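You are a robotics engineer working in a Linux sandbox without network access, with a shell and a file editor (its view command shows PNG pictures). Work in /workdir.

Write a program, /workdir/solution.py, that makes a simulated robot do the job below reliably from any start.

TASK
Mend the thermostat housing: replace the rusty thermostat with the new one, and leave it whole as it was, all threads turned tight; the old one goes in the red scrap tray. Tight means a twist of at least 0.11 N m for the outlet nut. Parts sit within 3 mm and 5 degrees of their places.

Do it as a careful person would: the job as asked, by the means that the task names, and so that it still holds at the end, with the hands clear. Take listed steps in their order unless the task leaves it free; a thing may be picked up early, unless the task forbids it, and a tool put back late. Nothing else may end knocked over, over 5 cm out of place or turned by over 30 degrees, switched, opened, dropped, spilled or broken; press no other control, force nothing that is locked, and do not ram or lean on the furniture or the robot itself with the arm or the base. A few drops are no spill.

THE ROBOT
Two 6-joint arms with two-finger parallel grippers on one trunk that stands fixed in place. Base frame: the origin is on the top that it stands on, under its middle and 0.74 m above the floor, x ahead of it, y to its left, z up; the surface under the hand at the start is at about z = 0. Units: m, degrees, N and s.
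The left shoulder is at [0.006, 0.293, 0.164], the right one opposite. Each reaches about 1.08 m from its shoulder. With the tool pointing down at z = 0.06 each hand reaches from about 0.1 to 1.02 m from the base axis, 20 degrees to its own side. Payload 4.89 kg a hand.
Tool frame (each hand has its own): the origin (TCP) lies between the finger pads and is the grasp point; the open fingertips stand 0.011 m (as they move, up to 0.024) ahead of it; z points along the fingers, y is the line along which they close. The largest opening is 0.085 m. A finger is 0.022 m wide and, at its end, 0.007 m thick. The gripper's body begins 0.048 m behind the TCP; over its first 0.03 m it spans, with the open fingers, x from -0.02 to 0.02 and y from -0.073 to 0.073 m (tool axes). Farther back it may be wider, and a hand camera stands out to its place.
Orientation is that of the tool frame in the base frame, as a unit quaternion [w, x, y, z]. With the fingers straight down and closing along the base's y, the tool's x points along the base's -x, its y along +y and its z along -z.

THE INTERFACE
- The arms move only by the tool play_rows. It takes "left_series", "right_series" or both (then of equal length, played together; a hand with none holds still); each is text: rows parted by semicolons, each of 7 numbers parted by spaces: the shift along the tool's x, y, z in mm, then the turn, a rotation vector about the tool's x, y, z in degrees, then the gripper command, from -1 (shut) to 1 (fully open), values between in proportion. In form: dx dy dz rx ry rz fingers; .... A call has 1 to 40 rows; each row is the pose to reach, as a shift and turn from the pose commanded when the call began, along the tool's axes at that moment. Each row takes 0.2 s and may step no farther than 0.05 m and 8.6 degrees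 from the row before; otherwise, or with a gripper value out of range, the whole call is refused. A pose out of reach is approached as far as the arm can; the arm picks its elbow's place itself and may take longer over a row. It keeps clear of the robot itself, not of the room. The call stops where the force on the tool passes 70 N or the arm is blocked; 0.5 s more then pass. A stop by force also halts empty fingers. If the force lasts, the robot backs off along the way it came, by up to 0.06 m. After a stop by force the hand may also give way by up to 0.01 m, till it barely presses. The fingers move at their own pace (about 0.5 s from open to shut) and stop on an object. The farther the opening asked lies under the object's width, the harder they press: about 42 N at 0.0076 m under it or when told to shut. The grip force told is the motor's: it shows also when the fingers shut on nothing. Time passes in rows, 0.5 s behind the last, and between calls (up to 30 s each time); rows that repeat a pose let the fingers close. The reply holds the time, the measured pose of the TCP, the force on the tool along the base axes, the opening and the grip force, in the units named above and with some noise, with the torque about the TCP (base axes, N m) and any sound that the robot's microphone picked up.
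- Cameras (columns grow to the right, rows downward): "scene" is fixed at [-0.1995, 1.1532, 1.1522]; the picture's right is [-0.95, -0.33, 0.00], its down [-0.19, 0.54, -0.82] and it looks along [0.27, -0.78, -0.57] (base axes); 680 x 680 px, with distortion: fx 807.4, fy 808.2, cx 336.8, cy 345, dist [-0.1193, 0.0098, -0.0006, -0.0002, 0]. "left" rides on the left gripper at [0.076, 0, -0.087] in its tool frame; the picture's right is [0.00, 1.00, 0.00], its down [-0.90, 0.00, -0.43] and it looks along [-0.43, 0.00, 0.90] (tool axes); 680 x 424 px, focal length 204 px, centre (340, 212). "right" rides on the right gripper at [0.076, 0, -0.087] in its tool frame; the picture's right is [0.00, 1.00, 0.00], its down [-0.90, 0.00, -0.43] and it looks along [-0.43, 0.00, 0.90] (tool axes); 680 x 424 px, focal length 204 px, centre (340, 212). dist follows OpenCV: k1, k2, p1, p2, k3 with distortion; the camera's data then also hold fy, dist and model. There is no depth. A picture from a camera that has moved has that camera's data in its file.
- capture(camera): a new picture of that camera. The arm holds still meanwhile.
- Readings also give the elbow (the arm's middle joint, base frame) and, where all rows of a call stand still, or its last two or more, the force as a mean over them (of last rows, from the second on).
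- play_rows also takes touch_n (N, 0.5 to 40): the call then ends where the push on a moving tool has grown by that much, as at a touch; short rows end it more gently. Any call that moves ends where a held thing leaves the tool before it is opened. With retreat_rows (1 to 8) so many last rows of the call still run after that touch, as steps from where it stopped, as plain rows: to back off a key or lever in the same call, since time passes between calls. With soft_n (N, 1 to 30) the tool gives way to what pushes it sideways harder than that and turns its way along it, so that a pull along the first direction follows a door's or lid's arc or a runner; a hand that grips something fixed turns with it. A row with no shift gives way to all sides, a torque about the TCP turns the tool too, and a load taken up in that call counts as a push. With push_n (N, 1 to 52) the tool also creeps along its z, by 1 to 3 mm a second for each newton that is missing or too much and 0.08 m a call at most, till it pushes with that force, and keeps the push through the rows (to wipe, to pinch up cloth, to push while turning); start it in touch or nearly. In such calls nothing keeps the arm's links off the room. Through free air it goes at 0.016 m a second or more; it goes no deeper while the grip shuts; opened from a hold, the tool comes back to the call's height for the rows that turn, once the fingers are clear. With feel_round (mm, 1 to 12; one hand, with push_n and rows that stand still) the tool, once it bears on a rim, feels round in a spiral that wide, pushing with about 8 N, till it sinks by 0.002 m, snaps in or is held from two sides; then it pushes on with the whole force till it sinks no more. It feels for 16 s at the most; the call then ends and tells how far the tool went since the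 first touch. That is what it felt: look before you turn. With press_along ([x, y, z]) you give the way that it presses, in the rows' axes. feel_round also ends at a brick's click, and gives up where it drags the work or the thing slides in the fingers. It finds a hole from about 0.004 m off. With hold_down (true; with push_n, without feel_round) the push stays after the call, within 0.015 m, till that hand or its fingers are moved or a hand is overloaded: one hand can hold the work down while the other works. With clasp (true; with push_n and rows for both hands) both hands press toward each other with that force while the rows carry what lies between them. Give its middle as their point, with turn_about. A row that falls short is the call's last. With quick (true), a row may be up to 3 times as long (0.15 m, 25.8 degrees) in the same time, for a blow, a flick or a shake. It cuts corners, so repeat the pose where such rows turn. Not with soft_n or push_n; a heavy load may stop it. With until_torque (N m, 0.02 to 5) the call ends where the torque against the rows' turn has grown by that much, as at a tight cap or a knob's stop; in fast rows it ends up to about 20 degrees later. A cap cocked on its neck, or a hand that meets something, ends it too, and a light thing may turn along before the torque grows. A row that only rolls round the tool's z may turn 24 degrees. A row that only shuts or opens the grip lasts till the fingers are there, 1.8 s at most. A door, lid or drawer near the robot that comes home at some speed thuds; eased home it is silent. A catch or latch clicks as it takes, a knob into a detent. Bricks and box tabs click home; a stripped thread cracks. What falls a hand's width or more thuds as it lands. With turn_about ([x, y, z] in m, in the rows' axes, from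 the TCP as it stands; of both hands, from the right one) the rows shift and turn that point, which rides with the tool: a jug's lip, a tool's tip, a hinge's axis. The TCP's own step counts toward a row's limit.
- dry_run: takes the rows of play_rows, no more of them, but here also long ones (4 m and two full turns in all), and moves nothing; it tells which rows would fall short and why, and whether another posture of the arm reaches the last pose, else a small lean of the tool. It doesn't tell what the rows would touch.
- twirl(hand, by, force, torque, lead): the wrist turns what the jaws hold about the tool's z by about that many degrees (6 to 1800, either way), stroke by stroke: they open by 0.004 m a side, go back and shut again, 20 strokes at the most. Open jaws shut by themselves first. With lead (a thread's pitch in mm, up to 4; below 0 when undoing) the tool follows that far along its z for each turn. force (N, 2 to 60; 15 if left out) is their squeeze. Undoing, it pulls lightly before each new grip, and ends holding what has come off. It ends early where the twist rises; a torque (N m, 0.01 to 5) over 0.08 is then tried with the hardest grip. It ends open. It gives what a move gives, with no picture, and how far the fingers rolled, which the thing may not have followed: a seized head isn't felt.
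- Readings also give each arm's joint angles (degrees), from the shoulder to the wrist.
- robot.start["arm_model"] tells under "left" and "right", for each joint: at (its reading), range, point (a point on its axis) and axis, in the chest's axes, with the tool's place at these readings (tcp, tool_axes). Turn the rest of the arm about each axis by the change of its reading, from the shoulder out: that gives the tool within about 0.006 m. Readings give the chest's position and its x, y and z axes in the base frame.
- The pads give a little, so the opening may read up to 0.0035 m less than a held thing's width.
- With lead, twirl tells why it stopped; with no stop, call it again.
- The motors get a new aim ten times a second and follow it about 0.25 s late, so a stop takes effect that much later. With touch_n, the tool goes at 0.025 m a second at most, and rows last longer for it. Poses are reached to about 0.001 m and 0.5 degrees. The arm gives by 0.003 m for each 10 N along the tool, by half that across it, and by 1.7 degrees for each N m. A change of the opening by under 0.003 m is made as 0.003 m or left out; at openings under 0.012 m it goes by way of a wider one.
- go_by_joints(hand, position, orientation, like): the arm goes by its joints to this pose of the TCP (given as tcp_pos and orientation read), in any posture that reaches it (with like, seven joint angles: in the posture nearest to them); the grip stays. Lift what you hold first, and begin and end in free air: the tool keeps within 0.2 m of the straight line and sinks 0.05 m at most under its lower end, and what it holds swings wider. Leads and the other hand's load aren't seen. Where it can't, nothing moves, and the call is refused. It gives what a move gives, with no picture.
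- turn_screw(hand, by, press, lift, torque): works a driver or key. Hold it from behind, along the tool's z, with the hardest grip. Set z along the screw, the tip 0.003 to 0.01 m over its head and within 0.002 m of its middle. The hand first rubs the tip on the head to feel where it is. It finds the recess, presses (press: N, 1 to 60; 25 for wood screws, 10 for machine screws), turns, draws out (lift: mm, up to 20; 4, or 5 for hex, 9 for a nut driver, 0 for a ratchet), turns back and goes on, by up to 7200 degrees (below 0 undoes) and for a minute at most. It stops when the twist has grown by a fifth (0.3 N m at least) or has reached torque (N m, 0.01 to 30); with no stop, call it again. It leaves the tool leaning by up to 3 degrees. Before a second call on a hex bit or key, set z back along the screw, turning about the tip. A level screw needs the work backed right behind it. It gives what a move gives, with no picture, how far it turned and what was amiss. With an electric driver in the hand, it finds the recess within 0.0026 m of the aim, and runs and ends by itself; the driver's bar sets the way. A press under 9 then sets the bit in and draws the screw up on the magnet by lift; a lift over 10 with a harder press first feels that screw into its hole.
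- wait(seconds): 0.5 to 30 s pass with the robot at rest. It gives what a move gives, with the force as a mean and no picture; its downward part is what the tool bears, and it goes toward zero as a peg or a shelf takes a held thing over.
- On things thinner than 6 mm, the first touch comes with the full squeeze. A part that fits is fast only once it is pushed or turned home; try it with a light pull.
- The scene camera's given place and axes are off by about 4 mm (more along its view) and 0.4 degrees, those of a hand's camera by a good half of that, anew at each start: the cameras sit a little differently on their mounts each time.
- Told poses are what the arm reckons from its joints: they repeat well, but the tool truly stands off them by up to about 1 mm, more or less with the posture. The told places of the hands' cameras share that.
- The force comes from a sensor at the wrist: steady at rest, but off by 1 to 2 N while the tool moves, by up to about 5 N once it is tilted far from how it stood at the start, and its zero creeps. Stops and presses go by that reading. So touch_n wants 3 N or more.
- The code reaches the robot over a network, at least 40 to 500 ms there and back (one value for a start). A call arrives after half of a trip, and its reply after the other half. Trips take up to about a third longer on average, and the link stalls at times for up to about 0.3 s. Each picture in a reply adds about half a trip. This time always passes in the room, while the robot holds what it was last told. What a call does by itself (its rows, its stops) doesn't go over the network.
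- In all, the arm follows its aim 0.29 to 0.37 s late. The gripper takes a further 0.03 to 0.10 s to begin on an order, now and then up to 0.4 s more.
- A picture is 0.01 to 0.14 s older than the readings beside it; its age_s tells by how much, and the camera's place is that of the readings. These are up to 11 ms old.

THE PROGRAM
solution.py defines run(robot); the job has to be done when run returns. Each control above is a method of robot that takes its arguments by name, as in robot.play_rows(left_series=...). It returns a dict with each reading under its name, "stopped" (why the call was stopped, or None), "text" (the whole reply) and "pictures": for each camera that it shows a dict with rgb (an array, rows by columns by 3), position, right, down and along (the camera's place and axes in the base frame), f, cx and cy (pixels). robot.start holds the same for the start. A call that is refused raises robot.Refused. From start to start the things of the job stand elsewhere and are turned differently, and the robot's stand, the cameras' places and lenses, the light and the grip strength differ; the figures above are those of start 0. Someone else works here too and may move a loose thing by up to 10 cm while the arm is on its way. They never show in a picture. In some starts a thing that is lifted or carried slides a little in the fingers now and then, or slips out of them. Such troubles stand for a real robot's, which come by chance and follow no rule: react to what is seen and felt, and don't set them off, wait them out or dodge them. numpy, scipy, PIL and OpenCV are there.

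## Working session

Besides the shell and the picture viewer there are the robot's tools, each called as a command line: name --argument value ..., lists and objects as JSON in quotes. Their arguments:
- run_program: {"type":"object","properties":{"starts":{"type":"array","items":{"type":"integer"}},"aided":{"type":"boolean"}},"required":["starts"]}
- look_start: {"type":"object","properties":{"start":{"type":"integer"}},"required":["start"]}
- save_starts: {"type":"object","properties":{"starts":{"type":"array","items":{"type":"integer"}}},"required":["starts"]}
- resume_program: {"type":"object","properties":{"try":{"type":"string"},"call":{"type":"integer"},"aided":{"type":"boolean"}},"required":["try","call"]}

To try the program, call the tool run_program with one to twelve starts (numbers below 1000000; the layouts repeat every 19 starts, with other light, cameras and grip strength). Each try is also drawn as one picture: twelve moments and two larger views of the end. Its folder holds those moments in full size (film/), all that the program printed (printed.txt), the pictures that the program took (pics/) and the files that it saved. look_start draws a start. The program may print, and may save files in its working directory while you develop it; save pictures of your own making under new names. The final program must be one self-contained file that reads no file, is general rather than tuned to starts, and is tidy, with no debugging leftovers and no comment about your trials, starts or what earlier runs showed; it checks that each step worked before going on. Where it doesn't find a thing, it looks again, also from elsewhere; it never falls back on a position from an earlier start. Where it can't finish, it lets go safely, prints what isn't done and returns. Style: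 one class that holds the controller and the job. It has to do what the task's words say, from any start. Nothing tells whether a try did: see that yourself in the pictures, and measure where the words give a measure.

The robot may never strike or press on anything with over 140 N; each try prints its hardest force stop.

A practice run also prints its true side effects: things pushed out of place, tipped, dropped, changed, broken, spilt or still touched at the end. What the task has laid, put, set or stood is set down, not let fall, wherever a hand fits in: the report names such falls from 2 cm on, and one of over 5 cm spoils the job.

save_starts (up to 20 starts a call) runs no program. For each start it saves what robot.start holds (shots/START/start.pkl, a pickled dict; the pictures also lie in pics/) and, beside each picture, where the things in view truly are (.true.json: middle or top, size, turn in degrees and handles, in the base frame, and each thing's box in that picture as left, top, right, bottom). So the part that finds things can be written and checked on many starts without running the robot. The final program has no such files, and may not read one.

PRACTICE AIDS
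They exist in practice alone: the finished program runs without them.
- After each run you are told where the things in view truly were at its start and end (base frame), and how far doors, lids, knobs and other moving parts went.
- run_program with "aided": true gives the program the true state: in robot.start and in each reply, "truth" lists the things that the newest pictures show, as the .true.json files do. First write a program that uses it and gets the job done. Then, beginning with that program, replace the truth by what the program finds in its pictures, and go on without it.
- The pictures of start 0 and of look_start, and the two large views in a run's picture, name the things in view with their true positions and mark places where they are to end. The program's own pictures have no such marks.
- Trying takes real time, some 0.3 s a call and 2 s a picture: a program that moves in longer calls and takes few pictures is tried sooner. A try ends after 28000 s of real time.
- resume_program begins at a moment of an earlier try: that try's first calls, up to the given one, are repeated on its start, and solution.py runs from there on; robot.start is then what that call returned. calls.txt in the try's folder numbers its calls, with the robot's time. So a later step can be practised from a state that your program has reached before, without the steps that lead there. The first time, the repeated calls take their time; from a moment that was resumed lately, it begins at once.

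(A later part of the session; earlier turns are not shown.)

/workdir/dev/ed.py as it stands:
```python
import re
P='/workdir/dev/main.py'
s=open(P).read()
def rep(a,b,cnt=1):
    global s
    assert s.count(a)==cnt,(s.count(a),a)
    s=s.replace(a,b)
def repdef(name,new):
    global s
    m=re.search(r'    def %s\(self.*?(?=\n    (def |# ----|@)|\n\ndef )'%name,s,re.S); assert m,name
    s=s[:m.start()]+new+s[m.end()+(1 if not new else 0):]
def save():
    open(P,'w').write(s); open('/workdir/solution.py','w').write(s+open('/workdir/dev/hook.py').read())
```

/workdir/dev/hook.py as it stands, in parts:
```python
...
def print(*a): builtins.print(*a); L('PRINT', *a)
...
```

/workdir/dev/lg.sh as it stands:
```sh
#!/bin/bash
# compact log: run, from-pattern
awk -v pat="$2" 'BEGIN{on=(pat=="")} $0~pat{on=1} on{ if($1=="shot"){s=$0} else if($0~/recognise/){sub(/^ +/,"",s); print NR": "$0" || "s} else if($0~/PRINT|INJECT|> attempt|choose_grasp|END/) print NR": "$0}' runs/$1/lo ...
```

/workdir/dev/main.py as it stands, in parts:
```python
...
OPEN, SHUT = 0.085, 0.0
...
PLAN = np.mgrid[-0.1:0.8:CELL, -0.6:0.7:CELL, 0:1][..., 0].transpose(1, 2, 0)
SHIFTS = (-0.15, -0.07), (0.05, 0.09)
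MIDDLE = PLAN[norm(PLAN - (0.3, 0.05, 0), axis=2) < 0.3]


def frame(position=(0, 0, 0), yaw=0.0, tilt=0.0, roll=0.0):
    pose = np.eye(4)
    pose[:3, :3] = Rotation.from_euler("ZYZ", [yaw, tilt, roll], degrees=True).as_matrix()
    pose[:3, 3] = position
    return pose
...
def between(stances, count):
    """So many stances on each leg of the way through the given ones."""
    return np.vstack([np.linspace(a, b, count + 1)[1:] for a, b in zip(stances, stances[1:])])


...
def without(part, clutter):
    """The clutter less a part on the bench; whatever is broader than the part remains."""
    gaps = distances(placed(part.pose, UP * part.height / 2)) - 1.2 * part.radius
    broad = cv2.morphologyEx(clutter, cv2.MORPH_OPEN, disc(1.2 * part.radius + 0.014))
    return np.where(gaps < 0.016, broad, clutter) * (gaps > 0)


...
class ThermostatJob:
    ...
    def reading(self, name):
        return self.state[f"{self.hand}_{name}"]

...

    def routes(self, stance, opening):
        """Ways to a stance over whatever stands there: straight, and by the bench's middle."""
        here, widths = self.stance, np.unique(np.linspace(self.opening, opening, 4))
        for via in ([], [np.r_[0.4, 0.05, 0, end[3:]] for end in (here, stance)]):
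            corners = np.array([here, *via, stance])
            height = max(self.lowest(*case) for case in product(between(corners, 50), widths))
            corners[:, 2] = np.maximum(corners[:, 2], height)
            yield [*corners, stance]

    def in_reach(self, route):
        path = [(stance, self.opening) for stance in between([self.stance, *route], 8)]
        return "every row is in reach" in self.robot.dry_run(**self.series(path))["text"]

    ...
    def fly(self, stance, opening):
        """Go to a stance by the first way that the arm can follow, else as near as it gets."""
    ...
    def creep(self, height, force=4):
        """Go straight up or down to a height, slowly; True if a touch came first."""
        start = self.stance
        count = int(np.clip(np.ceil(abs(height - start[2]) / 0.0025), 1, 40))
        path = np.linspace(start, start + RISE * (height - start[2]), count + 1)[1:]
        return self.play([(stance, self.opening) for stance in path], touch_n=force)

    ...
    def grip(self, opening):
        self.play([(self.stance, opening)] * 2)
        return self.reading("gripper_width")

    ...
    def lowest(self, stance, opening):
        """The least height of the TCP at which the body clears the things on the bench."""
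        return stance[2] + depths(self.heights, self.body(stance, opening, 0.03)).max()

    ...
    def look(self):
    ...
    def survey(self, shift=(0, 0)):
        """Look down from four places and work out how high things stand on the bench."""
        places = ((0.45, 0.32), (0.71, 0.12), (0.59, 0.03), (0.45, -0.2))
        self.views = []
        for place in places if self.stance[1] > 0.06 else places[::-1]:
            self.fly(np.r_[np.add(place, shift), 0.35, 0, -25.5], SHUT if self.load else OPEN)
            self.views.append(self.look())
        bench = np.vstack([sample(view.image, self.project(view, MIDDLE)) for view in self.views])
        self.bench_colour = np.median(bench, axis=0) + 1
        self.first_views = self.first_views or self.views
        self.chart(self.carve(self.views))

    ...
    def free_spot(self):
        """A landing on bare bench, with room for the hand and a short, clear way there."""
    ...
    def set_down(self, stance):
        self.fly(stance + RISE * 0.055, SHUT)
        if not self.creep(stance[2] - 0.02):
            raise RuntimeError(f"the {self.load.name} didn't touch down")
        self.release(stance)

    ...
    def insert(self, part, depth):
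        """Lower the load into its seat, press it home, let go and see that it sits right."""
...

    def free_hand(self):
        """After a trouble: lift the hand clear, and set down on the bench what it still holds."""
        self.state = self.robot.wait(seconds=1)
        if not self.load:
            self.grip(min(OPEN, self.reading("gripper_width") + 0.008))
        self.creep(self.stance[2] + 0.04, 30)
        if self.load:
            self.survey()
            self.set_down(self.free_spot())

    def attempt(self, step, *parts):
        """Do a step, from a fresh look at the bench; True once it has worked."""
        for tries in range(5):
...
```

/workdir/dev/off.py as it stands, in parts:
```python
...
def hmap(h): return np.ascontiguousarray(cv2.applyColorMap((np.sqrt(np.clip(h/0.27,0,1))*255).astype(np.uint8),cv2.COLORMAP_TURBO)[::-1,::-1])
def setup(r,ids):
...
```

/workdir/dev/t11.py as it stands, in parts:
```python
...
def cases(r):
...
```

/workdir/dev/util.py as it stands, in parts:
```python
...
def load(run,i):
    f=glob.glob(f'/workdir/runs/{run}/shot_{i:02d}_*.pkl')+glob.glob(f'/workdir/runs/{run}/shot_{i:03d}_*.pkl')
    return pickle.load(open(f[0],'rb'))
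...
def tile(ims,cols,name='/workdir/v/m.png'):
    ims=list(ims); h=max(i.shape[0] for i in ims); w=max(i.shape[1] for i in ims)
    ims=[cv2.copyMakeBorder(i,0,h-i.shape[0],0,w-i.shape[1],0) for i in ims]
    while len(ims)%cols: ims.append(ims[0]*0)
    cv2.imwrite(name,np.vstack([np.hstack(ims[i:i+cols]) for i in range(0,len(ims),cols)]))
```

run_program --starts '[19,22,24,29,30,31,33,34,35,36]' --aided true

```text
start 19: the program ran to its end; ended at 53 s after 28 calls; force stops 0; side effects: none; picture: runs/018_start19/film.png
truly, at the start (base frame, m): new thermostat middle [0.447, -0.027, 0.026], turned -93.0 degrees; outlet gasket middle [0.335, -0.03, 0.077], turned -90.0 degrees; water outlet middle [0.346, -0.03, 0.109], turned -90.0 degrees; outlet nut middle [0.386, -0.03, 0.086], turned -90.0 degrees; outlet nut middle [0.306, 0.023, 0.086], turned -90.0 degrees; outlet nut middle [0.306, -0.083, 0.086], turned -90.0 degrees; rusty thermostat middle [0.33, -0.03, 0.063], turned -90.0 degrees; leaflet middle [0.613, -0.059, 0.133], turned -90.0 degrees
truly, at the end (base frame, m): new thermostat middle [0.447, -0.027, 0.026], turned -93.0 degrees; outlet gasket middle [0.335, -0.03, 0.077], turned -90.0 degrees; water outlet middle [0.346, -0.03, 0.109], turned -90.0 degrees; outlet nut middle [0.386, -0.03, 0.086], turned -90.0 degrees; outlet nut middle [0.306, 0.023, 0.086], turned -90.0 degrees; outlet nut middle [0.306, -0.083, 0.086], turned -90.0 degrees; red scrap tray top [0.147, -0.08, 0.004], turned 108.0 degrees; leaflet middle [0.613, -0.059, 0.133], turned -90.0 degrees; leaflet middle [0.876, 0.05, 0.133], turned 90.0 degrees
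Trouble: the arm fell short of its aim
Trouble: the arm fell short of its aim
Trouble: the arm fell short of its aim
Trouble: the arm fell short of its aim
Trouble: the arm fell short of its aim
Trouble: the arm fell short of its aim
Not done: find the housing; take off the left nut; take off the far nut; take off the right nut; take off the outlet; take off the gasket; put the rusty thermostat in the scrap tray; fit the new thermostat; lay the left nut ready; lay the far nut ready; lay the right nut ready; put the gasket and the outlet back; screw the left nut on tight; screw the far nut on tight; screw the right nut on tight

start 22: the program ran to its end; ended at 55 s after 31 calls; force stops 0; side effects: none; picture: runs/018_start22/film.png
truly, at the start (base frame, m): new thermostat middle [0.164, -0.017, 0.026], turned -48.0 degrees; outlet gasket middle [0.285, -0.03, 0.077], turned -90.0 degrees; water outlet middle [0.296, -0.03, 0.109], turned -90.0 degrees; outlet nut middle [0.336, -0.03, 0.086], turned -90.0 degrees; outlet nut middle [0.256, 0.023, 0.086], turned -90.0 degrees; outlet nut middle [0.256, -0.083, 0.086], turned -90.0 degrees; red scrap tray top [0.234, -0.282, 0.004], turned -82.0 degrees; leaflet middle [0.487, -0.096, 0.133], turned -90.0 degrees; leaflet middle [0.826, 0.05, 0.133], turned 90.0 degrees
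truly, at the end (base frame, m): new thermostat middle [0.164, -0.017, 0.026], turned -48.0 degrees; outlet gasket middle [0.285, -0.03, 0.077], turned -90.0 degrees; water outlet middle [0.296, -0.03, 0.109], turned -90.0 degrees; outlet nut middle [0.336, -0.03, 0.086], turned -90.0 degrees; outlet nut middle [0.256, 0.023, 0.086], turned -90.0 degrees; outlet nut middle [0.256, -0.083, 0.086], turned -90.0 degrees; red scrap tray top [0.234, -0.282, 0.004], turned -82.0 degrees; leaflet middle [0.826, 0.05, 0.133], turned 90.0 degrees; leaflet middle [0.487, -0.096, 0.133], turned -90.0 degrees
Trouble: the arm fell short of its aim
Trouble: the arm fell short of its aim
Trouble: the arm fell short of its aim
Trouble: the arm fell short of its aim
Trouble: the arm fell short of its aim
Trouble: the arm fell short of its aim
Not done: find the housing; take off the left nut; take off the far nut; take off the right nut; take off the outlet; take off the gasket; put the rusty thermostat in the scrap tray; fit the new thermostat; lay the left nut ready; lay the far nut ready; lay the right nut ready; put the gasket and the outlet back; screw the left nut on tight; screw the far nut on tight; screw the right nut on tight

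start 24: the program ran to its end; ended at 46 s after 28 calls; force stops 0; side effects: none; picture: runs/018_start24/film.png
truly, at the start (base frame, m): new thermostat middle [0.199, 0.055, 0.026], turned -74.0 degrees; outlet gasket middle [0.335, 0.07, 0.077], turned -90.0 degrees; water outlet middle [0.346, 0.07, 0.109], turned -90.0 degrees; outlet nut middle [0.386, 0.07, 0.086], turned -90.0 degrees; outlet nut middle [0.306, 0.123, 0.086], turned -90.0 degrees; outlet nut middle [0.306, 0.017, 0.086], turned -90.0 degrees; red scrap tray top [0.381, -0.221, 0.004], turned -76.0 degrees; leaflet middle [0.558, 0.128, 0.133], turned -103.0 degrees; red scrap tray middle [0.381, -0.221, 0.014], turned -76.0 degrees
truly, at the end (base frame, m): new thermostat middle [0.199, 0.055, 0.026], turned -74.0 degrees; outlet gasket middle [0.335, 0.07, 0.077], turned -90.0 degrees; water outlet middle [0.346, 0.07, 0.109], turned -90.0 degrees; outlet nut middle [0.386, 0.07, 0.086], turned -90.0 degrees; outlet nut middle [0.306, 0.123, 0.086], turned -90.0 degrees; red scrap tray top [0.381, -0.221, 0.004], turned -76.0 degrees; leaflet middle [0.558, 0.128, 0.133], turned -103.0 degrees; leaflet middle [0.876, 0.15, 0.133], turned 90.0 degrees
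Trouble: the arm fell short of its aim
Trouble: the arm fell short of its aim
Trouble: the arm fell short of its aim
Trouble: the arm fell short of its aim
Trouble: the arm fell short of its aim
Trouble: the arm fell short of its aim
Not done: find the housing; take off the left nut; take off the far nut; take off the right nut; take off the outlet; take off the gasket; put the rusty thermostat in the scrap tray; fit the new thermostat; lay the left nut ready; lay the far nut ready; lay the right nut ready; put the gasket and the outlet back; screw the left nut on tight; screw the far nut on tight; screw the right nut on tight

start 29: the program ran to its end; ended at 49 s after 28 calls; force stops 0; side effects: none; picture: runs/018_start29/film.png
truly, at the start (base frame, m): new thermostat middle [0.296, 0.202, 0.026], turned 2.0 degrees; outlet gasket middle [0.335, 0.07, 0.077], turned -90.0 degrees; water outlet middle [0.346, 0.07, 0.109], turned -90.0 degrees; outlet nut middle [0.386, 0.07, 0.086], turned -90.0 degrees; outlet nut middle [0.306, 0.123, 0.086], turned -90.0 degrees; outlet nut middle [0.306, 0.017, 0.086], turned -90.0 degrees; red scrap tray top [0.234, -0.123, 0.004], turned -62.0 degrees; leaflet middle [0.58, 0.084, 0.133], turned -96.0 degrees
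truly, at the end (base frame, m): new thermostat middle [0.296, 0.202, 0.026], turned 2.0 degrees; outlet gasket middle [0.335, 0.07, 0.077], turned -90.0 degrees; water outlet middle [0.346, 0.07, 0.109], turned -90.0 degrees; outlet nut middle [0.386, 0.07, 0.086], turned -90.0 degrees; outlet nut middle [0.306, 0.123, 0.086], turned -90.0 degrees; outlet nut middle [0.306, 0.017, 0.086], turned -90.0 degrees; red scrap tray top [0.234, -0.123, 0.004], turned -62.0 degrees; leaflet middle [0.58, 0.084, 0.133], turned -96.0 degrees
Trouble: the arm fell short of its aim
Trouble: the arm fell short of its aim
Trouble: the arm fell short of its aim
Trouble: the arm fell short of its aim
Trouble: the arm fell short of its aim
Trouble: the arm fell short of its aim
Not done: find the housing; take off the left nut; take off the far nut; take off the right nut; take off the outlet; take off the gasket; put the rusty thermostat in the scrap tray; fit the new thermostat; lay the left nut ready; lay the far nut ready; lay the right nut ready; put the gasket and the outlet back; screw the left nut on tight; screw the far nut on tight; screw the right nut on tight

start 30: the program ran to its end; ended at 43 s after 28 calls; force stops 0; side effects: none; picture: runs/018_start30/film.png
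truly, at the start (base frame, m): new thermostat middle [0.103, 0.198, 0.026], turned 1.0 degrees; outlet gasket middle [0.285, -0.03, 0.077], turned -90.0 degrees; water outlet middle [0.296, -0.03, 0.109], turned -90.0 degrees; outlet nut middle [0.336, -0.03, 0.086], turned -90.0 degrees; outlet nut middle [0.256, 0.023, 0.086], turned -90.0 degrees; outlet nut middle [0.256, -0.083, 0.086], turned -90.0 degrees; red scrap tray top [0.21, -0.336, 0.004], turned -70.0 degrees; leaflet middle [0.557, -0.062, 0.133], turned -93.0 degrees; leaflet middle [0.826, 0.05, 0.133], turned 90.0 degrees
truly, at the end (base frame, m): new thermostat middle [0.103, 0.198, 0.026], turned 1.0 degrees; outlet gasket middle [0.285, -0.03, 0.077], turned -90.0 degrees; water outlet middle [0.296, -0.03, 0.109], turned -90.0 degrees; outlet nut middle [0.336, -0.03, 0.086], turned -90.0 degrees; outlet nut middle [0.256, 0.023, 0.086], turned -90.0 degrees; outlet nut middle [0.256, -0.083, 0.086], turned -90.0 degrees; red scrap tray top [0.21, -0.336, 0.004], turned -70.0 degrees; leaflet middle [0.826, 0.05, 0.133], turned 90.0 degrees; leaflet middle [0.557, -0.062, 0.133], turned -93.0 degrees
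Trouble: the arm fell short of its aim
Trouble: the arm fell short of its aim
Trouble: the arm fell short of its aim
Trouble: the arm fell short of its aim
Trouble: the arm fell short of its aim
Trouble: the arm fell short of its aim
Not done: find the housing; take off the left nut; take off the far nut; take off the right nut; take off the outlet; take off the gasket; put the rusty thermostat in the scrap tray; fit the new thermostat; lay the left nut ready; lay the far nut ready; lay the right nut ready; put the gasket and the outlet back; screw the left nut on tight; screw the far nut on tight; screw the right nut on tight

start 31: the program ran to its end; ended at 49 s after 31 calls; force stops 0; side effects: none; picture: runs/018_start31/film.png
truly, at the start (base frame, m): new thermostat middle [0.309, 0.041, 0.026], turned 9.0 degrees; outlet gasket middle [0.235, -0.08, 0.077], turned -90.0 degrees; water outlet middle [0.246, -0.08, 0.109], turned -90.0 degrees; outlet nut middle [0.286, -0.08, 0.086], turned -90.0 degrees; outlet nut middle [0.206, -0.027, 0.086], turned -90.0 degrees; outlet nut middle [0.206, -0.133, 0.086], turned -90.0 degrees; red scrap tray top [0.249, -0.293, 0.004], turned -57.0 degrees; leaflet middle [0.48, -0.097, 0.133], turned -89.0 degrees; air flow sensor middle [0.19, -0.54, 0.013], turned 1.0 degrees; red scrap tray middle [0.249, -0.293, 0.014], turned -57.0 degrees; leaflet middle [0.776, 0.0, 0.133], turned 90.0 degrees
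truly, at the end (base frame, m): new thermostat middle [0.309, 0.041, 0.026], turned 9.0 degrees; outlet gasket middle [0.235, -0.08, 0.077], turned -90.0 degrees; water outlet middle [0.246, -0.08, 0.109], turned -90.0 degrees; outlet nut middle [0.286, -0.08, 0.086], turned -90.0 degrees; outlet nut middle [0.206, -0.027, 0.086], turned -90.0 degrees; outlet nut middle [0.206, -0.133, 0.086], turned -90.0 degrees; red scrap tray top [0.249, -0.293, 0.004], turned -57.0 degrees; leaflet middle [0.776, 0.0, 0.133], turned 90.0 degrees; leaflet middle [0.48, -0.097, 0.133], turned -89.0 degrees
Trouble: the arm fell short of its aim
Trouble: the arm fell short of its aim
Trouble: the arm fell short of its aim
Trouble: the arm fell short of its aim
Trouble: the arm fell short of its aim
Trouble: the arm fell short of its aim
Not done: find the housing; take off the left nut; take off the far nut; take off the right nut; take off the outlet; take off the gasket; put the rusty thermostat in the scrap tray; fit the new thermostat; lay the left nut ready; lay the far nut ready; lay the right nut ready; put the gasket and the outlet back; screw the left nut on tight; screw the far nut on tight; screw the right nut on tight

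start 33: the program ran to its end; ended at 48 s after 28 calls; force stops 0; side effects: none; picture: runs/018_start33/film.png
truly, at the start (base frame, m): new thermostat middle [0.169, 0.004, 0.026], turned 36.0 degrees; outlet gasket middle [0.335, 0.07, 0.077], turned -90.0 degrees; water outlet middle [0.346, 0.07, 0.109], turned -90.0 degrees; outlet nut middle [0.386, 0.07, 0.086], turned -90.0 degrees; outlet nut middle [0.306, 0.123, 0.086], turned -90.0 degrees; outlet nut middle [0.306, 0.017, 0.086], turned -90.0 degrees; red scrap tray top [0.22, -0.157, 0.004], turned -70.0 degrees; leaflet middle [0.542, 0.165, 0.133], turned -86.0 degrees
truly, at the end (base frame, m): new thermostat middle [0.169, 0.004, 0.026], turned 36.0 degrees; outlet gasket middle [0.335, 0.07, 0.077], turned -90.0 degrees; water outlet middle [0.346, 0.07, 0.109], turned -90.0 degrees; outlet nut middle [0.386, 0.07, 0.086], turned -90.0 degrees; outlet nut middle [0.306, 0.123, 0.086], turned -90.0 degrees; outlet nut middle [0.306, 0.017, 0.086], turned -90.0 degrees; red scrap tray top [0.22, -0.157, 0.004], turned -70.0 degrees; leaflet middle [0.542, 0.165, 0.133], turned -86.0 degrees; leaflet middle [0.876, 0.15, 0.133], turned 90.0 degrees
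Trouble: the arm fell short of its aim
Trouble: the arm fell short of its aim
Trouble: the arm fell short of its aim
Trouble: the arm fell short of its aim
Trouble: the arm fell short of its aim
Trouble: the arm fell short of its aim
Not done: find the housing; take off the left nut; take off the far nut; take off the right nut; take off the outlet; take off the gasket; put the rusty thermostat in the scrap tray; fit the new thermostat; lay the left nut ready; lay the far nut ready; lay the right nut ready; put the gasket and the outlet back; screw the left nut on tight; screw the far nut on tight; screw the right nut on tight

start 34: the program ran to its end; ended at 54 s after 28 calls; force stops 0; side effects: none; picture: runs/018_start34/film.png
truly, at the start (base frame, m): new thermostat middle [0.347, 0.136, 0.026], turned 154.0 degrees; outlet gasket middle [0.285, 0.02, 0.077], turned -90.0 degrees; water outlet middle [0.296, 0.02, 0.109], turned -90.0 degrees; outlet nut middle [0.336, 0.02, 0.086], turned -90.0 degrees; outlet nut middle [0.256, 0.073, 0.086], turned -90.0 degrees; outlet nut middle [0.256, -0.033, 0.086], turned -90.0 degrees; red scrap tray top [0.127, -0.114, 0.004], turned -109.0 degrees; leaflet middle [0.523, -0.001, 0.133], turned -94.0 degrees; leaflet middle [0.826, 0.1, 0.133], turned 90.0 degrees
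truly, at the end (base frame, m): new thermostat middle [0.347, 0.136, 0.026], turned 154.0 degrees; outlet gasket middle [0.285, 0.02, 0.077], turned -90.0 degrees; water outlet middle [0.296, 0.02, 0.109], turned -90.0 degrees; outlet nut middle [0.336, 0.02, 0.086], turned -90.0 degrees; outlet nut middle [0.256, 0.073, 0.086], turned -90.0 degrees; outlet nut middle [0.256, -0.033, 0.086], turned -90.0 degrees; red scrap tray top [0.127, -0.114, 0.004], turned -109.0 degrees; leaflet middle [0.826, 0.1, 0.133], turned 90.0 degrees; leaflet middle [0.523, -0.001, 0.133], turned -94.0 degrees
Trouble: the arm fell short of its aim
Trouble: the arm fell short of its aim
Trouble: the arm fell short of its aim
Trouble: the arm fell short of its aim
Trouble: the arm fell short of its aim
Trouble: the arm fell short of its aim
Not done: find the housing; take off the left nut; take off the far nut; take off the right nut; take off the outlet; take off the gasket; put the rusty thermostat in the scrap tray; fit the new thermostat; lay the left nut ready; lay the far nut ready; lay the right nut ready; put the gasket and the outlet back; screw the left nut on tight; screw the far nut on tight; screw the right nut on tight

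start 35: the program ran to its end; ended at 52 s after 28 calls; force stops 0; side effects: none; picture: runs/018_start35/film.png
truly, at the start (base frame, m): new thermostat middle [0.438, -0.003, 0.026], turned 60.0 degrees; outlet gasket middle [0.335, 0.07, 0.077], turned -90.0 degrees; water outlet middle [0.346, 0.07, 0.109], turned -90.0 degrees; outlet nut middle [0.386, 0.07, 0.086], turned -90.0 degrees; outlet nut middle [0.306, 0.123, 0.086], turned -90.0 degrees; outlet nut middle [0.306, 0.017, 0.086], turned -90.0 degrees; red scrap tray top [0.147, 0.045, 0.004], turned 74.0 degrees; leaflet middle [0.616, 0.019, 0.133], turned -91.0 degrees; thermostat stand middle [0.28, 0.32, 0.017], turned -90.0 degrees
truly, at the end (base frame, m): new thermostat middle [0.438, -0.003, 0.026], turned 60.0 degrees; outlet gasket middle [0.335, 0.07, 0.077], turned -90.0 degrees; water outlet middle [0.346, 0.07, 0.109], turned -90.0 degrees; outlet nut middle [0.386, 0.07, 0.086], turned -90.0 degrees; outlet nut middle [0.306, 0.123, 0.086], turned -90.0 degrees; outlet nut middle [0.306, 0.017, 0.086], turned -90.0 degrees; red scrap tray top [0.147, 0.045, 0.004], turned 74.0 degrees; leaflet middle [0.616, 0.019, 0.133], turned -91.0 degrees; leaflet middle [0.876, 0.15, 0.133], turned 90.0 degrees
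Trouble: the arm fell short of its aim
Trouble: the arm fell short of its aim
Trouble: the arm fell short of its aim
Trouble: the arm fell short of its aim
Trouble: the arm fell short of its aim
Trouble: the arm fell short of its aim
Not done: find the housing; take off the left nut; take off the far nut; take off the right nut; take off the outlet; take off the gasket; put the rusty thermostat in the scrap tray; fit the new thermostat; lay the left nut ready; lay the far nut ready; lay the right nut ready; put the gasket and the outlet back; screw the left nut on tight; screw the far nut on tight; screw the right nut on tight

start 36: the program ran to its end; ended at 45 s after 28 calls; force stops 0; side effects: none; picture: runs/018_start36/film.png
truly, at the start (base frame, m): new thermostat middle [0.375, 0.231, 0.026], turned -36.0 degrees; outlet gasket middle [0.335, 0.07, 0.077], turned -90.0 degrees; water outlet middle [0.346, 0.07, 0.109], turned -90.0 degrees; outlet nut middle [0.386, 0.07, 0.086], turned -90.0 degrees; outlet nut middle [0.306, 0.123, 0.086], turned -90.0 degrees; outlet nut middle [0.306, 0.017, 0.086], turned -90.0 degrees; rusty thermostat middle [0.33, 0.07, 0.063], turned -90.0 degrees; leaflet middle [0.602, 0.032, 0.133], turned -85.0 degrees; thermostat stand middle [0.28, 0.32, 0.017], turned -90.0 degrees
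truly, at the end (base frame, m): new thermostat middle [0.375, 0.231, 0.026], turned -36.0 degrees; outlet gasket middle [0.335, 0.07, 0.077], turned -90.0 degrees; water outlet middle [0.346, 0.07, 0.109], turned -90.0 degrees; outlet nut middle [0.386, 0.07, 0.086], turned -90.0 degrees; outlet nut middle [0.306, 0.123, 0.086], turned -90.0 degrees; red scrap tray top [0.149, -0.14, 0.004], turned -123.0 degrees; leaflet middle [0.602, 0.032, 0.133], turned -85.0 degrees; leaflet middle [0.876, 0.15, 0.133], turned 90.0 degrees
Trouble: the arm fell short of its aim
Trouble: the arm fell short of its aim
Trouble: the arm fell short of its aim
Trouble: the arm fell short of its aim
Trouble: the arm fell short of its aim
Trouble: the arm fell short of its aim
Not done: find the housing; take off the left nut; take off the far nut; take off the right nut; take off the outlet; take off the gasket; put the rusty thermostat in the scrap tray; fit the new thermostat; lay the left nut ready; lay the far nut ready; lay the right nut ready; put the gasket and the outlet back; screw the left nut on tight; screw the far nut on tight; screw the right nut on tight
```

```bash
cd /workdir; grep -m1 -B8 "fell short" runs/018_start19/log.txt | sed -E 's/ +/ /g' | cut -c1-330; python - <<'E'
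import pickle
S=pickle.load(open('/workdir/shots/0/start.pkl','rb')); print(S['arm_model']['left'])
E
```

```text
 . 18.6 9 [0.4499 0.3197 0.3498] [ -0.2 -25.5] F [0.6, 0.3, 0.1] Mz 0.02 w 0.0853 0.1 
 shot 0 thermostat stand [0.28, 0.22, 0.017] -90.0 0
 > fly [ 0.71 0.12 0.35 0. -25.5 ] 0.0850 t 18.6
 in_reach ([ 0.45 0.3199 0.3499 -0.0793 -25.5169],[ 0.71 0.12 0.35 0. -25.5 ],[ 0.71 0.12 0.35 0. -25.5 ]) = False
 in_reach ([ 0.45 0.3199 0.3499 -0.0793 -25.5169],[ 0.4 0.05 0.2847 -0.0793 -25.5169],[ 0.4 0.05 0.2847 0. -25.5 ]) = False
 . 23.2 11 [0.4002 0.0497 0.2845] [ -0.1 -25.4] F [0.6, 0.3, 1.2] Mz 0.01 w 0.0853 0.0 
 . 24.7 2 [0.4002 0.0499 0.2846] [ -0.1 -25.4] F [0.9, 0.3, 1.2] Mz 0.02 w 0.0853 0.1 
 . 27.9 12 [0.6852 0.1154 0.3438] [ 0.1 -25.4] F [0.6, -0.3, 0.6] Mz -0.02 w 0.0853 0.0 left hand out of reach, approached as far as the arm can: row 10 (row 10: joint 3 at its end (1 is at the shoulder); short by 0.019 m and 0.0 degrees)
 PRINT Trouble: the arm fell short of its aim
{'at': [22.99, 0.71, 0.01, 82.94, 83.69, 89.98, 22.97], 'range': [[-170.0, 170.0], [-95.0, 112.0], [0.0, 0.0], [2.0, 164.0], [-66.0, 273.0], [-170.0, 170.0], [-175.0, 175.0]], 'point': [[0.06, 0.42, 0.0], [0.0061, 0.293, 0.0], [0.0061, 0.293, 0.0], [0.0621, 0.4115, 0.425], [0.4208, 0.2593, 0.4683], [0.3712, 0.1424, 0.4683], [0.4633, 0.1033, 0.3684]], 'axis': [[0.0, 0.0, -1.0], [0.3906, 0.9206, 0.0], [0.0, 0.0, 0.0], [0.3906, 0.9206, 0.0], [-0.3906, -0.9206, 0.0], [0.9206, -0.3906, 0.0006], [-0.0004, 0.0006, 1.0]], 'slides': [False, False, False, False, False, False, False], 'tcp': [0.4634, 0.1032, 0.2263], 'tool_axes': [[-1.0, 0.0003, -0.0004], [0.0003, 1.0, -0.0006], [0.0004, -0.0006, -1.0]]}
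```

```bash
cd /workdir/dev; cat > /tmp/e.py <<'E'
import sys; sys.path.insert(0,'/workdir/dev')
from ed import *
rep('''        places = ((0.45, 0.32), (0.71, 0.12), (0.59, 0.03), (0.45, -0.2))
        self.views = []
        for place in places if self.stance[1] > 0.06 else places[::-1]:
            self.fly(np.r_[np.add(place, shift), 0.35, 0, -25.5], SHUT if self.load else OPEN)
''','''        self.views = []
        for stance in LOOKOUTS if self.stance[1] > 0.06 else LOOKOUTS[::-1]:
            self.fly(stance + np.r_[shift, 0, 0, 0], SHUT if self.load else OPEN)
''')
rep('''SHIFTS = (-0.15, -0.07), (0.05, 0.09)
MIDDLE = PLAN[norm(PLAN - (0.3, 0.05, 0), axis=2) < 0.3]
''','''MIDDLE = PLAN[norm(PLAN - (0.3, 0.05, 0), axis=2) < 0.3]

# The stances from which the bench is surveyed, and their shifts for a second and third look.
LOOKOUTS = np.array([[0.45, 0.32, 0.35, 0, -25.5], [0.69, 0.12, 0.38, -90, 0],
                     [0.59, 0.06, 0.36, 0, -25.5], [0.45, -0.2, 0.35, 0, -25.5]])
SHIFTS = (-0.15, -0.07), (0.05, 0.09)
''')
save()
E
python /tmp/e.py; cat main.py hook.py h_drop.py > ../solution.py; rm -rf ../runs/018_*
```

```text
(no output)
```

run_program --starts '[31,35]' --aided true

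```text
start 31: the program ran to its end; ended at 1590 s after 838 calls; force stops 0; side effects: wj stat outlet is still touched; picture: runs/019_start31/film.png
truly, at the start (base frame, m): new thermostat middle [0.309, 0.041, 0.026], turned 9.0 degrees; outlet gasket middle [0.235, -0.08, 0.077], turned -90.0 degrees; water outlet middle [0.246, -0.08, 0.109], turned -90.0 degrees; outlet nut middle [0.286, -0.08, 0.086], turned -90.0 degrees; outlet nut middle [0.206, -0.027, 0.086], turned -90.0 degrees; outlet nut middle [0.206, -0.133, 0.086], turned -90.0 degrees; red scrap tray top [0.249, -0.293, 0.004], turned -57.0 degrees; leaflet middle [0.48, -0.097, 0.133], turned -89.0 degrees; air flow sensor middle [0.19, -0.54, 0.013], turned 1.0 degrees; red scrap tray middle [0.249, -0.293, 0.014], turned -57.0 degrees; leaflet middle [0.776, 0.0, 0.133], turned 90.0 degrees
truly, at the end (base frame, m): new thermostat middle [0.229, -0.08, 0.063], turned -89.0 degrees; outlet gasket middle [0.53, 0.347, 0.009], turned -75.0 degrees; water outlet middle [0.26, -0.067, 0.271], turned -44.0 degrees; outlet nut middle [0.413, 0.248, 0.006], turned -29.0 degrees; outlet nut middle [0.316, 0.2, 0.006], turned -59.0 degrees; outlet nut middle [0.269, 0.136, 0.006], turned -180.0 degrees; rusty thermostat middle [0.249, -0.293, 0.03], turned -90.0 degrees; red scrap tray top [0.249, -0.293, 0.004], turned -57.0 degrees; leaflet middle [0.48, -0.097, 0.133], turned -89.0 degrees; red scrap tray middle [0.249, -0.293, 0.014], turned -57.0 degrees; thermostat stand middle [0.18, 0.17, 0.017], turned -90.0 degrees
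Trouble: the far nut slipped out of the fingers
Trouble: the outlet slipped out of the fingers
Trouble: the rusty thermostat slipped out of the fingers
Trouble: the outlet slipped out of the fingers
Trouble: the gasket has come off the outlet
Trouble: there is no free place for the outlet
Trouble: the arm fell short of its aim
Trouble: the arm fell short of its aim
Trouble: the arm fell short of its aim
Not done: put the gasket and the outlet back; screw the left nut on tight; screw the far nut on tight; screw the right nut on tight

start 35: the program ran to its end; ended at 1111 s after 518 calls; force stops 0; side effects: none; picture: runs/019_start35/film.png
truly, at the start (base frame, m): new thermostat middle [0.438, -0.003, 0.026], turned 60.0 degrees; outlet gasket middle [0.335, 0.07, 0.077], turned -90.0 degrees; water outlet middle [0.346, 0.07, 0.109], turned -90.0 degrees; outlet nut middle [0.386, 0.07, 0.086], turned -90.0 degrees; outlet nut middle [0.306, 0.123, 0.086], turned -90.0 degrees; outlet nut middle [0.306, 0.017, 0.086], turned -90.0 degrees; red scrap tray top [0.147, 0.045, 0.004], turned 74.0 degrees; leaflet middle [0.616, 0.019, 0.133], turned -91.0 degrees; thermostat stand middle [0.28, 0.32, 0.017], turned -90.0 degrees
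truly, at the end (base frame, m): new thermostat middle [0.33, 0.07, 0.063], turned 90.0 degrees; outlet gasket middle [0.193, -0.215, 0.009], turned -75.0 degrees; water outlet middle [0.203, -0.212, 0.041], turned -75.0 degrees; outlet nut middle [0.444, 0.104, 0.006], turned 119.0 degrees; outlet nut middle [0.428, 0.28, 0.006], turned -60.0 degrees; outlet nut middle [0.352, -0.175, 0.007], turned -132.0 degrees; rusty thermostat middle [0.147, 0.045, 0.03], turned -135.0 degrees; red scrap tray top [0.147, 0.045, 0.004], turned 74.0 degrees; leaflet middle [0.616, 0.019, 0.133], turned -91.0 degrees; red scrap tray middle [0.147, 0.045, 0.014], turned 74.0 degrees; thermostat stand middle [0.28, 0.32, 0.017], turned -90.0 degrees
Trouble: the right nut slipped out of the fingers
Trouble: the rusty thermostat slipped out of the fingers
Trouble: the arm fell short of its aim
Trouble: the arm fell short of its aim
Trouble: the arm fell short of its aim
Trouble: the arm fell short of its aim
Trouble: the arm fell short of its aim
Trouble: the arm fell short of its aim
Not done: lay the right nut ready; put the gasket and the outlet back; screw the left nut on tight; screw the far nut on tight; screw the right nut on tight
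```

```bash
cd /workdir; for r in 31 35; do grep -m1 -B9 -A5 "fell short" runs/019_start$r/log.txt | sed -E 's/ +/ /g; s/left hand out of reach, approached as far as the arm can//; s/\(1 is at the shoulder\)//' | cut -c1-230; echo; done; dev/lg.sh 019_start31 "INJECT topple done" | grep -v "attempt\|END" | head -30; grep -B4 "no free place" runs/019_start31/log.txt | cut -c1-200
```

```text
 . 1569.2 19 [0.5902 0.0602 0.3602] [ 0.2 -25.3] F [0.3, 0.6, 0.0] Mz 0.05 w 0.0336 36.2 
 shot 154 water outlet [0.59, 0.073, 0.331] -44.0 24
 > fly [ 0.45 -0.2 0.35 0. -25.5 ] 0.0000 t 1569.2
 . 1574.5 20 [ 0.4493 -0.1999 0.3563] [ 0.2 -25.3] F [0.4, 0.7, -0.4] Mz 0.06 w 0.0336 36.7 
 . 1575.7 2 [ 0.4503 -0.2004 0.3505] [ 0. -25.5] F [0.4, 0.3, 0.0] Mz 0.03 w 0.0336 36.2 
 shot 155 water outlet [0.451, -0.188, 0.321] -44.0 24
 PRINT Trouble: there is no free place for the outlet
 > free_hand t 1575.7
 . 1579.7 16 [ 0.4492 -0.1987 0.3592] [ 0.2 -25.3] F [0.3, 0.0, -0.4] Mz 0.02 w 0.0336 36.2 touch_n : row 5 (row 5: joint 3 at its end ; short by 0.004 m and 0.0 degrees)
 PRINT Trouble: the arm fell short of its aim
 > free_hand t 1579.7
 . 1582.8 16 [ 0.4476 -0.1978 0.3628] [ 0.2 -25.2] F [0.5, 0.1, -0.3] Mz 0.02 w 0.0336 36.2 touch_n : row 3 (row 3: joint 3 at its end ; short by 0.004 m and 0.0 degrees)
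 PRINT Trouble: the arm fell short of its aim
 > free_hand t 1582.8
 . 1585.9 16 [ 0.4463 -0.196 0.3666] [ 0.2 -25.1] F [0.2, 0.1, -0.4] Mz 0.03 w 0.0336 35.9 touch_n : row 3 (row 3: joint 3 at its end ; short by 0.004 m and 0.0 degrees)

 . 1067.9 5 [ 0.3574 -0.1683 0.0776] [-59.8 -55. ] F [2.2, 0.2, -1.9] Mz 0.23 w 0.0155 42.7 
 . 1073.6 30 [ 0.3578 -0.1685 0.0228] [-59.8 -55. ] F [2.2, 0.6, -0.6] Mz 0.27 w 0.0155 42.7 touch_n STOP
 . 1075.2 2 [ 0.3577 -0.1686 0.0228] [-60.2 -55. ] F [2.3, 0.1, -1.3] Mz 0.25 w 0.0295 0.0 
 . 1076.8 3 [ 0.3578 -0.1686 0.0604] [-60.2 -55. ] F [1.9, 0.6, -1.9] Mz 0.21 w 0.0295 0.1 
 > survey t 1076.8
 > fly [ 0.45 -0.2 0.35 0. -25.5 ] 0.0850 t 1076.8
 in_reach ([ 0.3575 -0.1685 0.1613 -60.0254 -55.0045],[ 0.45 -0.2 0.35 0. -25.5 ],[ 0.45 -0.2 0.35 0. -25.5 ]) = False
 in_reach ([ 0.3575 -0.1685 0.1972 -60.0254 -55.0045],[ 0.4 0.05 0.1972 -60.0254 -55.0045],[ 0.4 0.05 0.1972 0. -25.5 ]) = False
 . 1079.4 6 [ 0.3567 -0.1677 0.1601] [-60.2 -54.9] F [1.7, 0.4, -1.6] Mz 0.19 w 0.0295 0.1 : row 4 (row 4: joint 3 at its end ; short by 0.023 m and 0.0 degrees)
 PRINT Trouble: the arm fell short of its aim
 > free_hand t 1079.4
 . 1082.8 2 [ 0.3566 -0.1675 0.1599] [-60.2 -55. ] F [1.9, 0.5, -1.8] Mz 0.22 w 0.0377 0.0 
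 . 1085.0 17 [ 0.3557 -0.1661 0.1706] [-60.2 -54.5] F [2.5, 0.2, -1.7] Mz 0.26 w 0.0377 0.1 touch_n : row 6 (row 6: joint 3 at its end ; short by 0.004 m and 0.0 degrees)
 PRINT Trouble: the arm fell short of its aim
 > free_hand t 1085.0

687: INJECT topple done
720: recognise new th [0.352 0.232 0. ] = <[0.3717 0.2618 0.0401] y-120.3 t125.3> || shot 97 new th [0.361, 0.242, 0.024] 60.0 123
722: choose_grasp new th = [60. 15.] pen0.06 w0.030 rel-55
792: recognise new th [0.3536 0.262 0. ] = None || shot 104 new th [0.366, 0.292, 0.022] 31.0 63
825: recognise new th [0.368 0.296 0. ] = <[0.3564 0.2702 0.009 ] y66.2 t61.6> || shot 111 new th [0.366, 0.292, 0.022] 31.0 63
827: choose_grasp new th = [-112. 0.] pen0.03 w0.051 rel-55
869: recognise new th [0.3786 0.3255 0. ] = <[0.3785 0.326 0.0005] y40.9 t0.0> || shot 118 new th [0.379, 0.326, 0.026] 42.0 0
871: choose_grasp new th = [41. 0.] pen0.00 w0.012 rel0
909: recognise new th [ 0.2293 -0.08 0.037 ] = <[ 0.2283 -0.0794 0.0369] y92.1 t0.4> || shot 121 new th [0.229, -0.08, 0.063] -89.0 0
961: recognise far nut [0.428 0.264 0. ] = <[0.4283 0.2642 0.0003] y58.9 t0.0> || shot 132 outlet nut [0.429, 0.264, 0.006] -30.0 0
963: choose_grasp far nut = [-1. 0.] pen0.00 w0.013 rel0
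1022: recognise outlet [ 0.524 0.344 -0. ] = <[ 0.5244 0.3441 -0.0003] y14.8 t0.2> || shot 143 outlet gasket [0.53, 0.346, 0.009] -75.0 0
1024: choose_grasp outlet = [-30. 0.] pen0.00 w0.034 rel0
1032: PRINT Trouble: the outlet slipped out of the fingers
1065: recognise outlet [0.5243 0.3441 0. ] = <[ 0.5238 0.3451 -0.0003] y14.2 t0.1> || shot 150 outlet gasket [0.53, 0.347, 0.009] -75.0 0
1067: choose_grasp outlet = [-31. 0.] pen0.00 w0.034 rel0
1076: PRINT Trouble: the gasket has come off the outlet
1093: PRINT Trouble: there is no free place for the outlet
1096: PRINT Trouble: the arm fell short of its aim
1099: PRINT Trouble: the arm fell short of its aim
1102: PRINT Trouble: the arm fell short of its aim
1103: PRINT Not done: put the gasket and the outlet back; screw the left nut on tight; screw the far nut on tight; screw the right nut on tight
    > fly [  0.45  -0.2    0.35   0.   -25.5 ] 0.0000 t 1569.2
     . 1574.5 20 [ 0.4493 -0.1999  0.3563] [  0.2 -25.3] F [0.4, 0.7, -0.4] Mz 0.06 w 0.0336 36.7 
     . 1575.7 2 [ 0.4503 -0.2004  0.3505] [  0.  -25.5] F [0.4, 0.3, 0.0] Mz 0.03 w 0.0336 36.2 
    shot 155 water outlet [0.451, -0.188, 0.321] -44.0 24
  PRINT Trouble: there is no free place for the outlet
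```

```bash
cd /workdir/dev; cat > /tmp/e.py <<'E'
import sys; sys.path.insert(0,'/workdir/dev')
from ed import *
repdef('routes','''    def routes(self, stance, opening):
        """Ways to a stance over whatever stands there: straight, and upright by the middle."""
        here, widths = self.stance, np.unique(np.linspace(self.opening, opening, 4))
        detour = [[*here[:4], 0], [0.4, 0.05, 0, here[3], 0], [0.4, 0.05, 0, stance[3], 0],
                  [*stance[:4], 0]]
        for via in ([], detour[1:3], detour):
            corners = np.array([here, *via, stance])
            for leg in (corners[i:i + 2] for i in range(len(corners) - 1)):
                height = max(self.lowest(*case) for case in product(np.linspace(*leg, 50), widths))
                leg[:, 2] = np.maximum(leg[:, 2], height)
            yield [*corners, stance]
''')
rep('between([self.stance, *route], 8)]','between([self.stance, *route], 40 // len(route))]')
rep('''    return np.where(gaps < 0.016, broad, clutter) * (gaps > 0)''','''    return np.float32(np.select([gaps < 0, gaps < 0.016], [0.001, broad], clutter))''')
rep('''"""The clutter less a part on the bench; whatever is broader than the part remains."""''','''"""The clutter less a part on the bench; a trace of it remains, as do broader things."""''')
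repdef('free_hand','''    def free_hand(self):
        """After a trouble: lift the hand clear, and set down on the bench what it still holds."""
        self.state = self.robot.wait(seconds=1)
        if not self.load:
            self.grip(min(OPEN, self.reading("gripper_width") + 0.008))
        if self.stance[2] < self.lowest(self.stance, self.opening) + 0.05:
            self.creep(self.stance[2] + 0.04, 30)
        if self.load:
            if self.load.radius < 0.03:  # a larger load blocks the view
                self.survey()
            self.set_down(self.free_spot())
''')
save()
E
python /tmp/e.py; cat main.py hook.py h_drop.py > ../solution.py; cat > a.py <<'E'
from t11 import *
ims=[]
for r in ('019_start35','019_start31'):
    c=list(cases(r))[1]; j=setup(r,c[2]); ims+=[cv2.resize(hmap(j.heights),None,fx=2,fy=2,interpolation=0),load(r,c[2][1] if load(r,c[2][1])['pose'][0][0]>0.65 else c[2][2])['rgb'][::-1,::-1,::-1].copy()]
    t=time.time(); print([np.array(x)[:,2] for x in j.routes(np.array([0.3,-0.1,0.05,30,20]),0.02)],time.time()-t)
tile(ims,2)
E
python a.py
```

```text
[array([0.35  , 0.1179, 0.05  ]), array([0.35  , 0.12  , 0.1202, 0.1202, 0.05  ]), array([0.35  , 0.35  , 0.12  , 0.12  , 0.12  , 0.1086, 0.05  ])] 0.3585655689239502
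[array([0.3499, 0.1456, 0.05  ]), array([0.3499, 0.212 , 0.212 , 0.212 , 0.05  ]), array([0.3499, 0.3499, 0.212 , 0.212 , 0.212 , 0.1223, 0.05  ])] 0.3797597885131836
```

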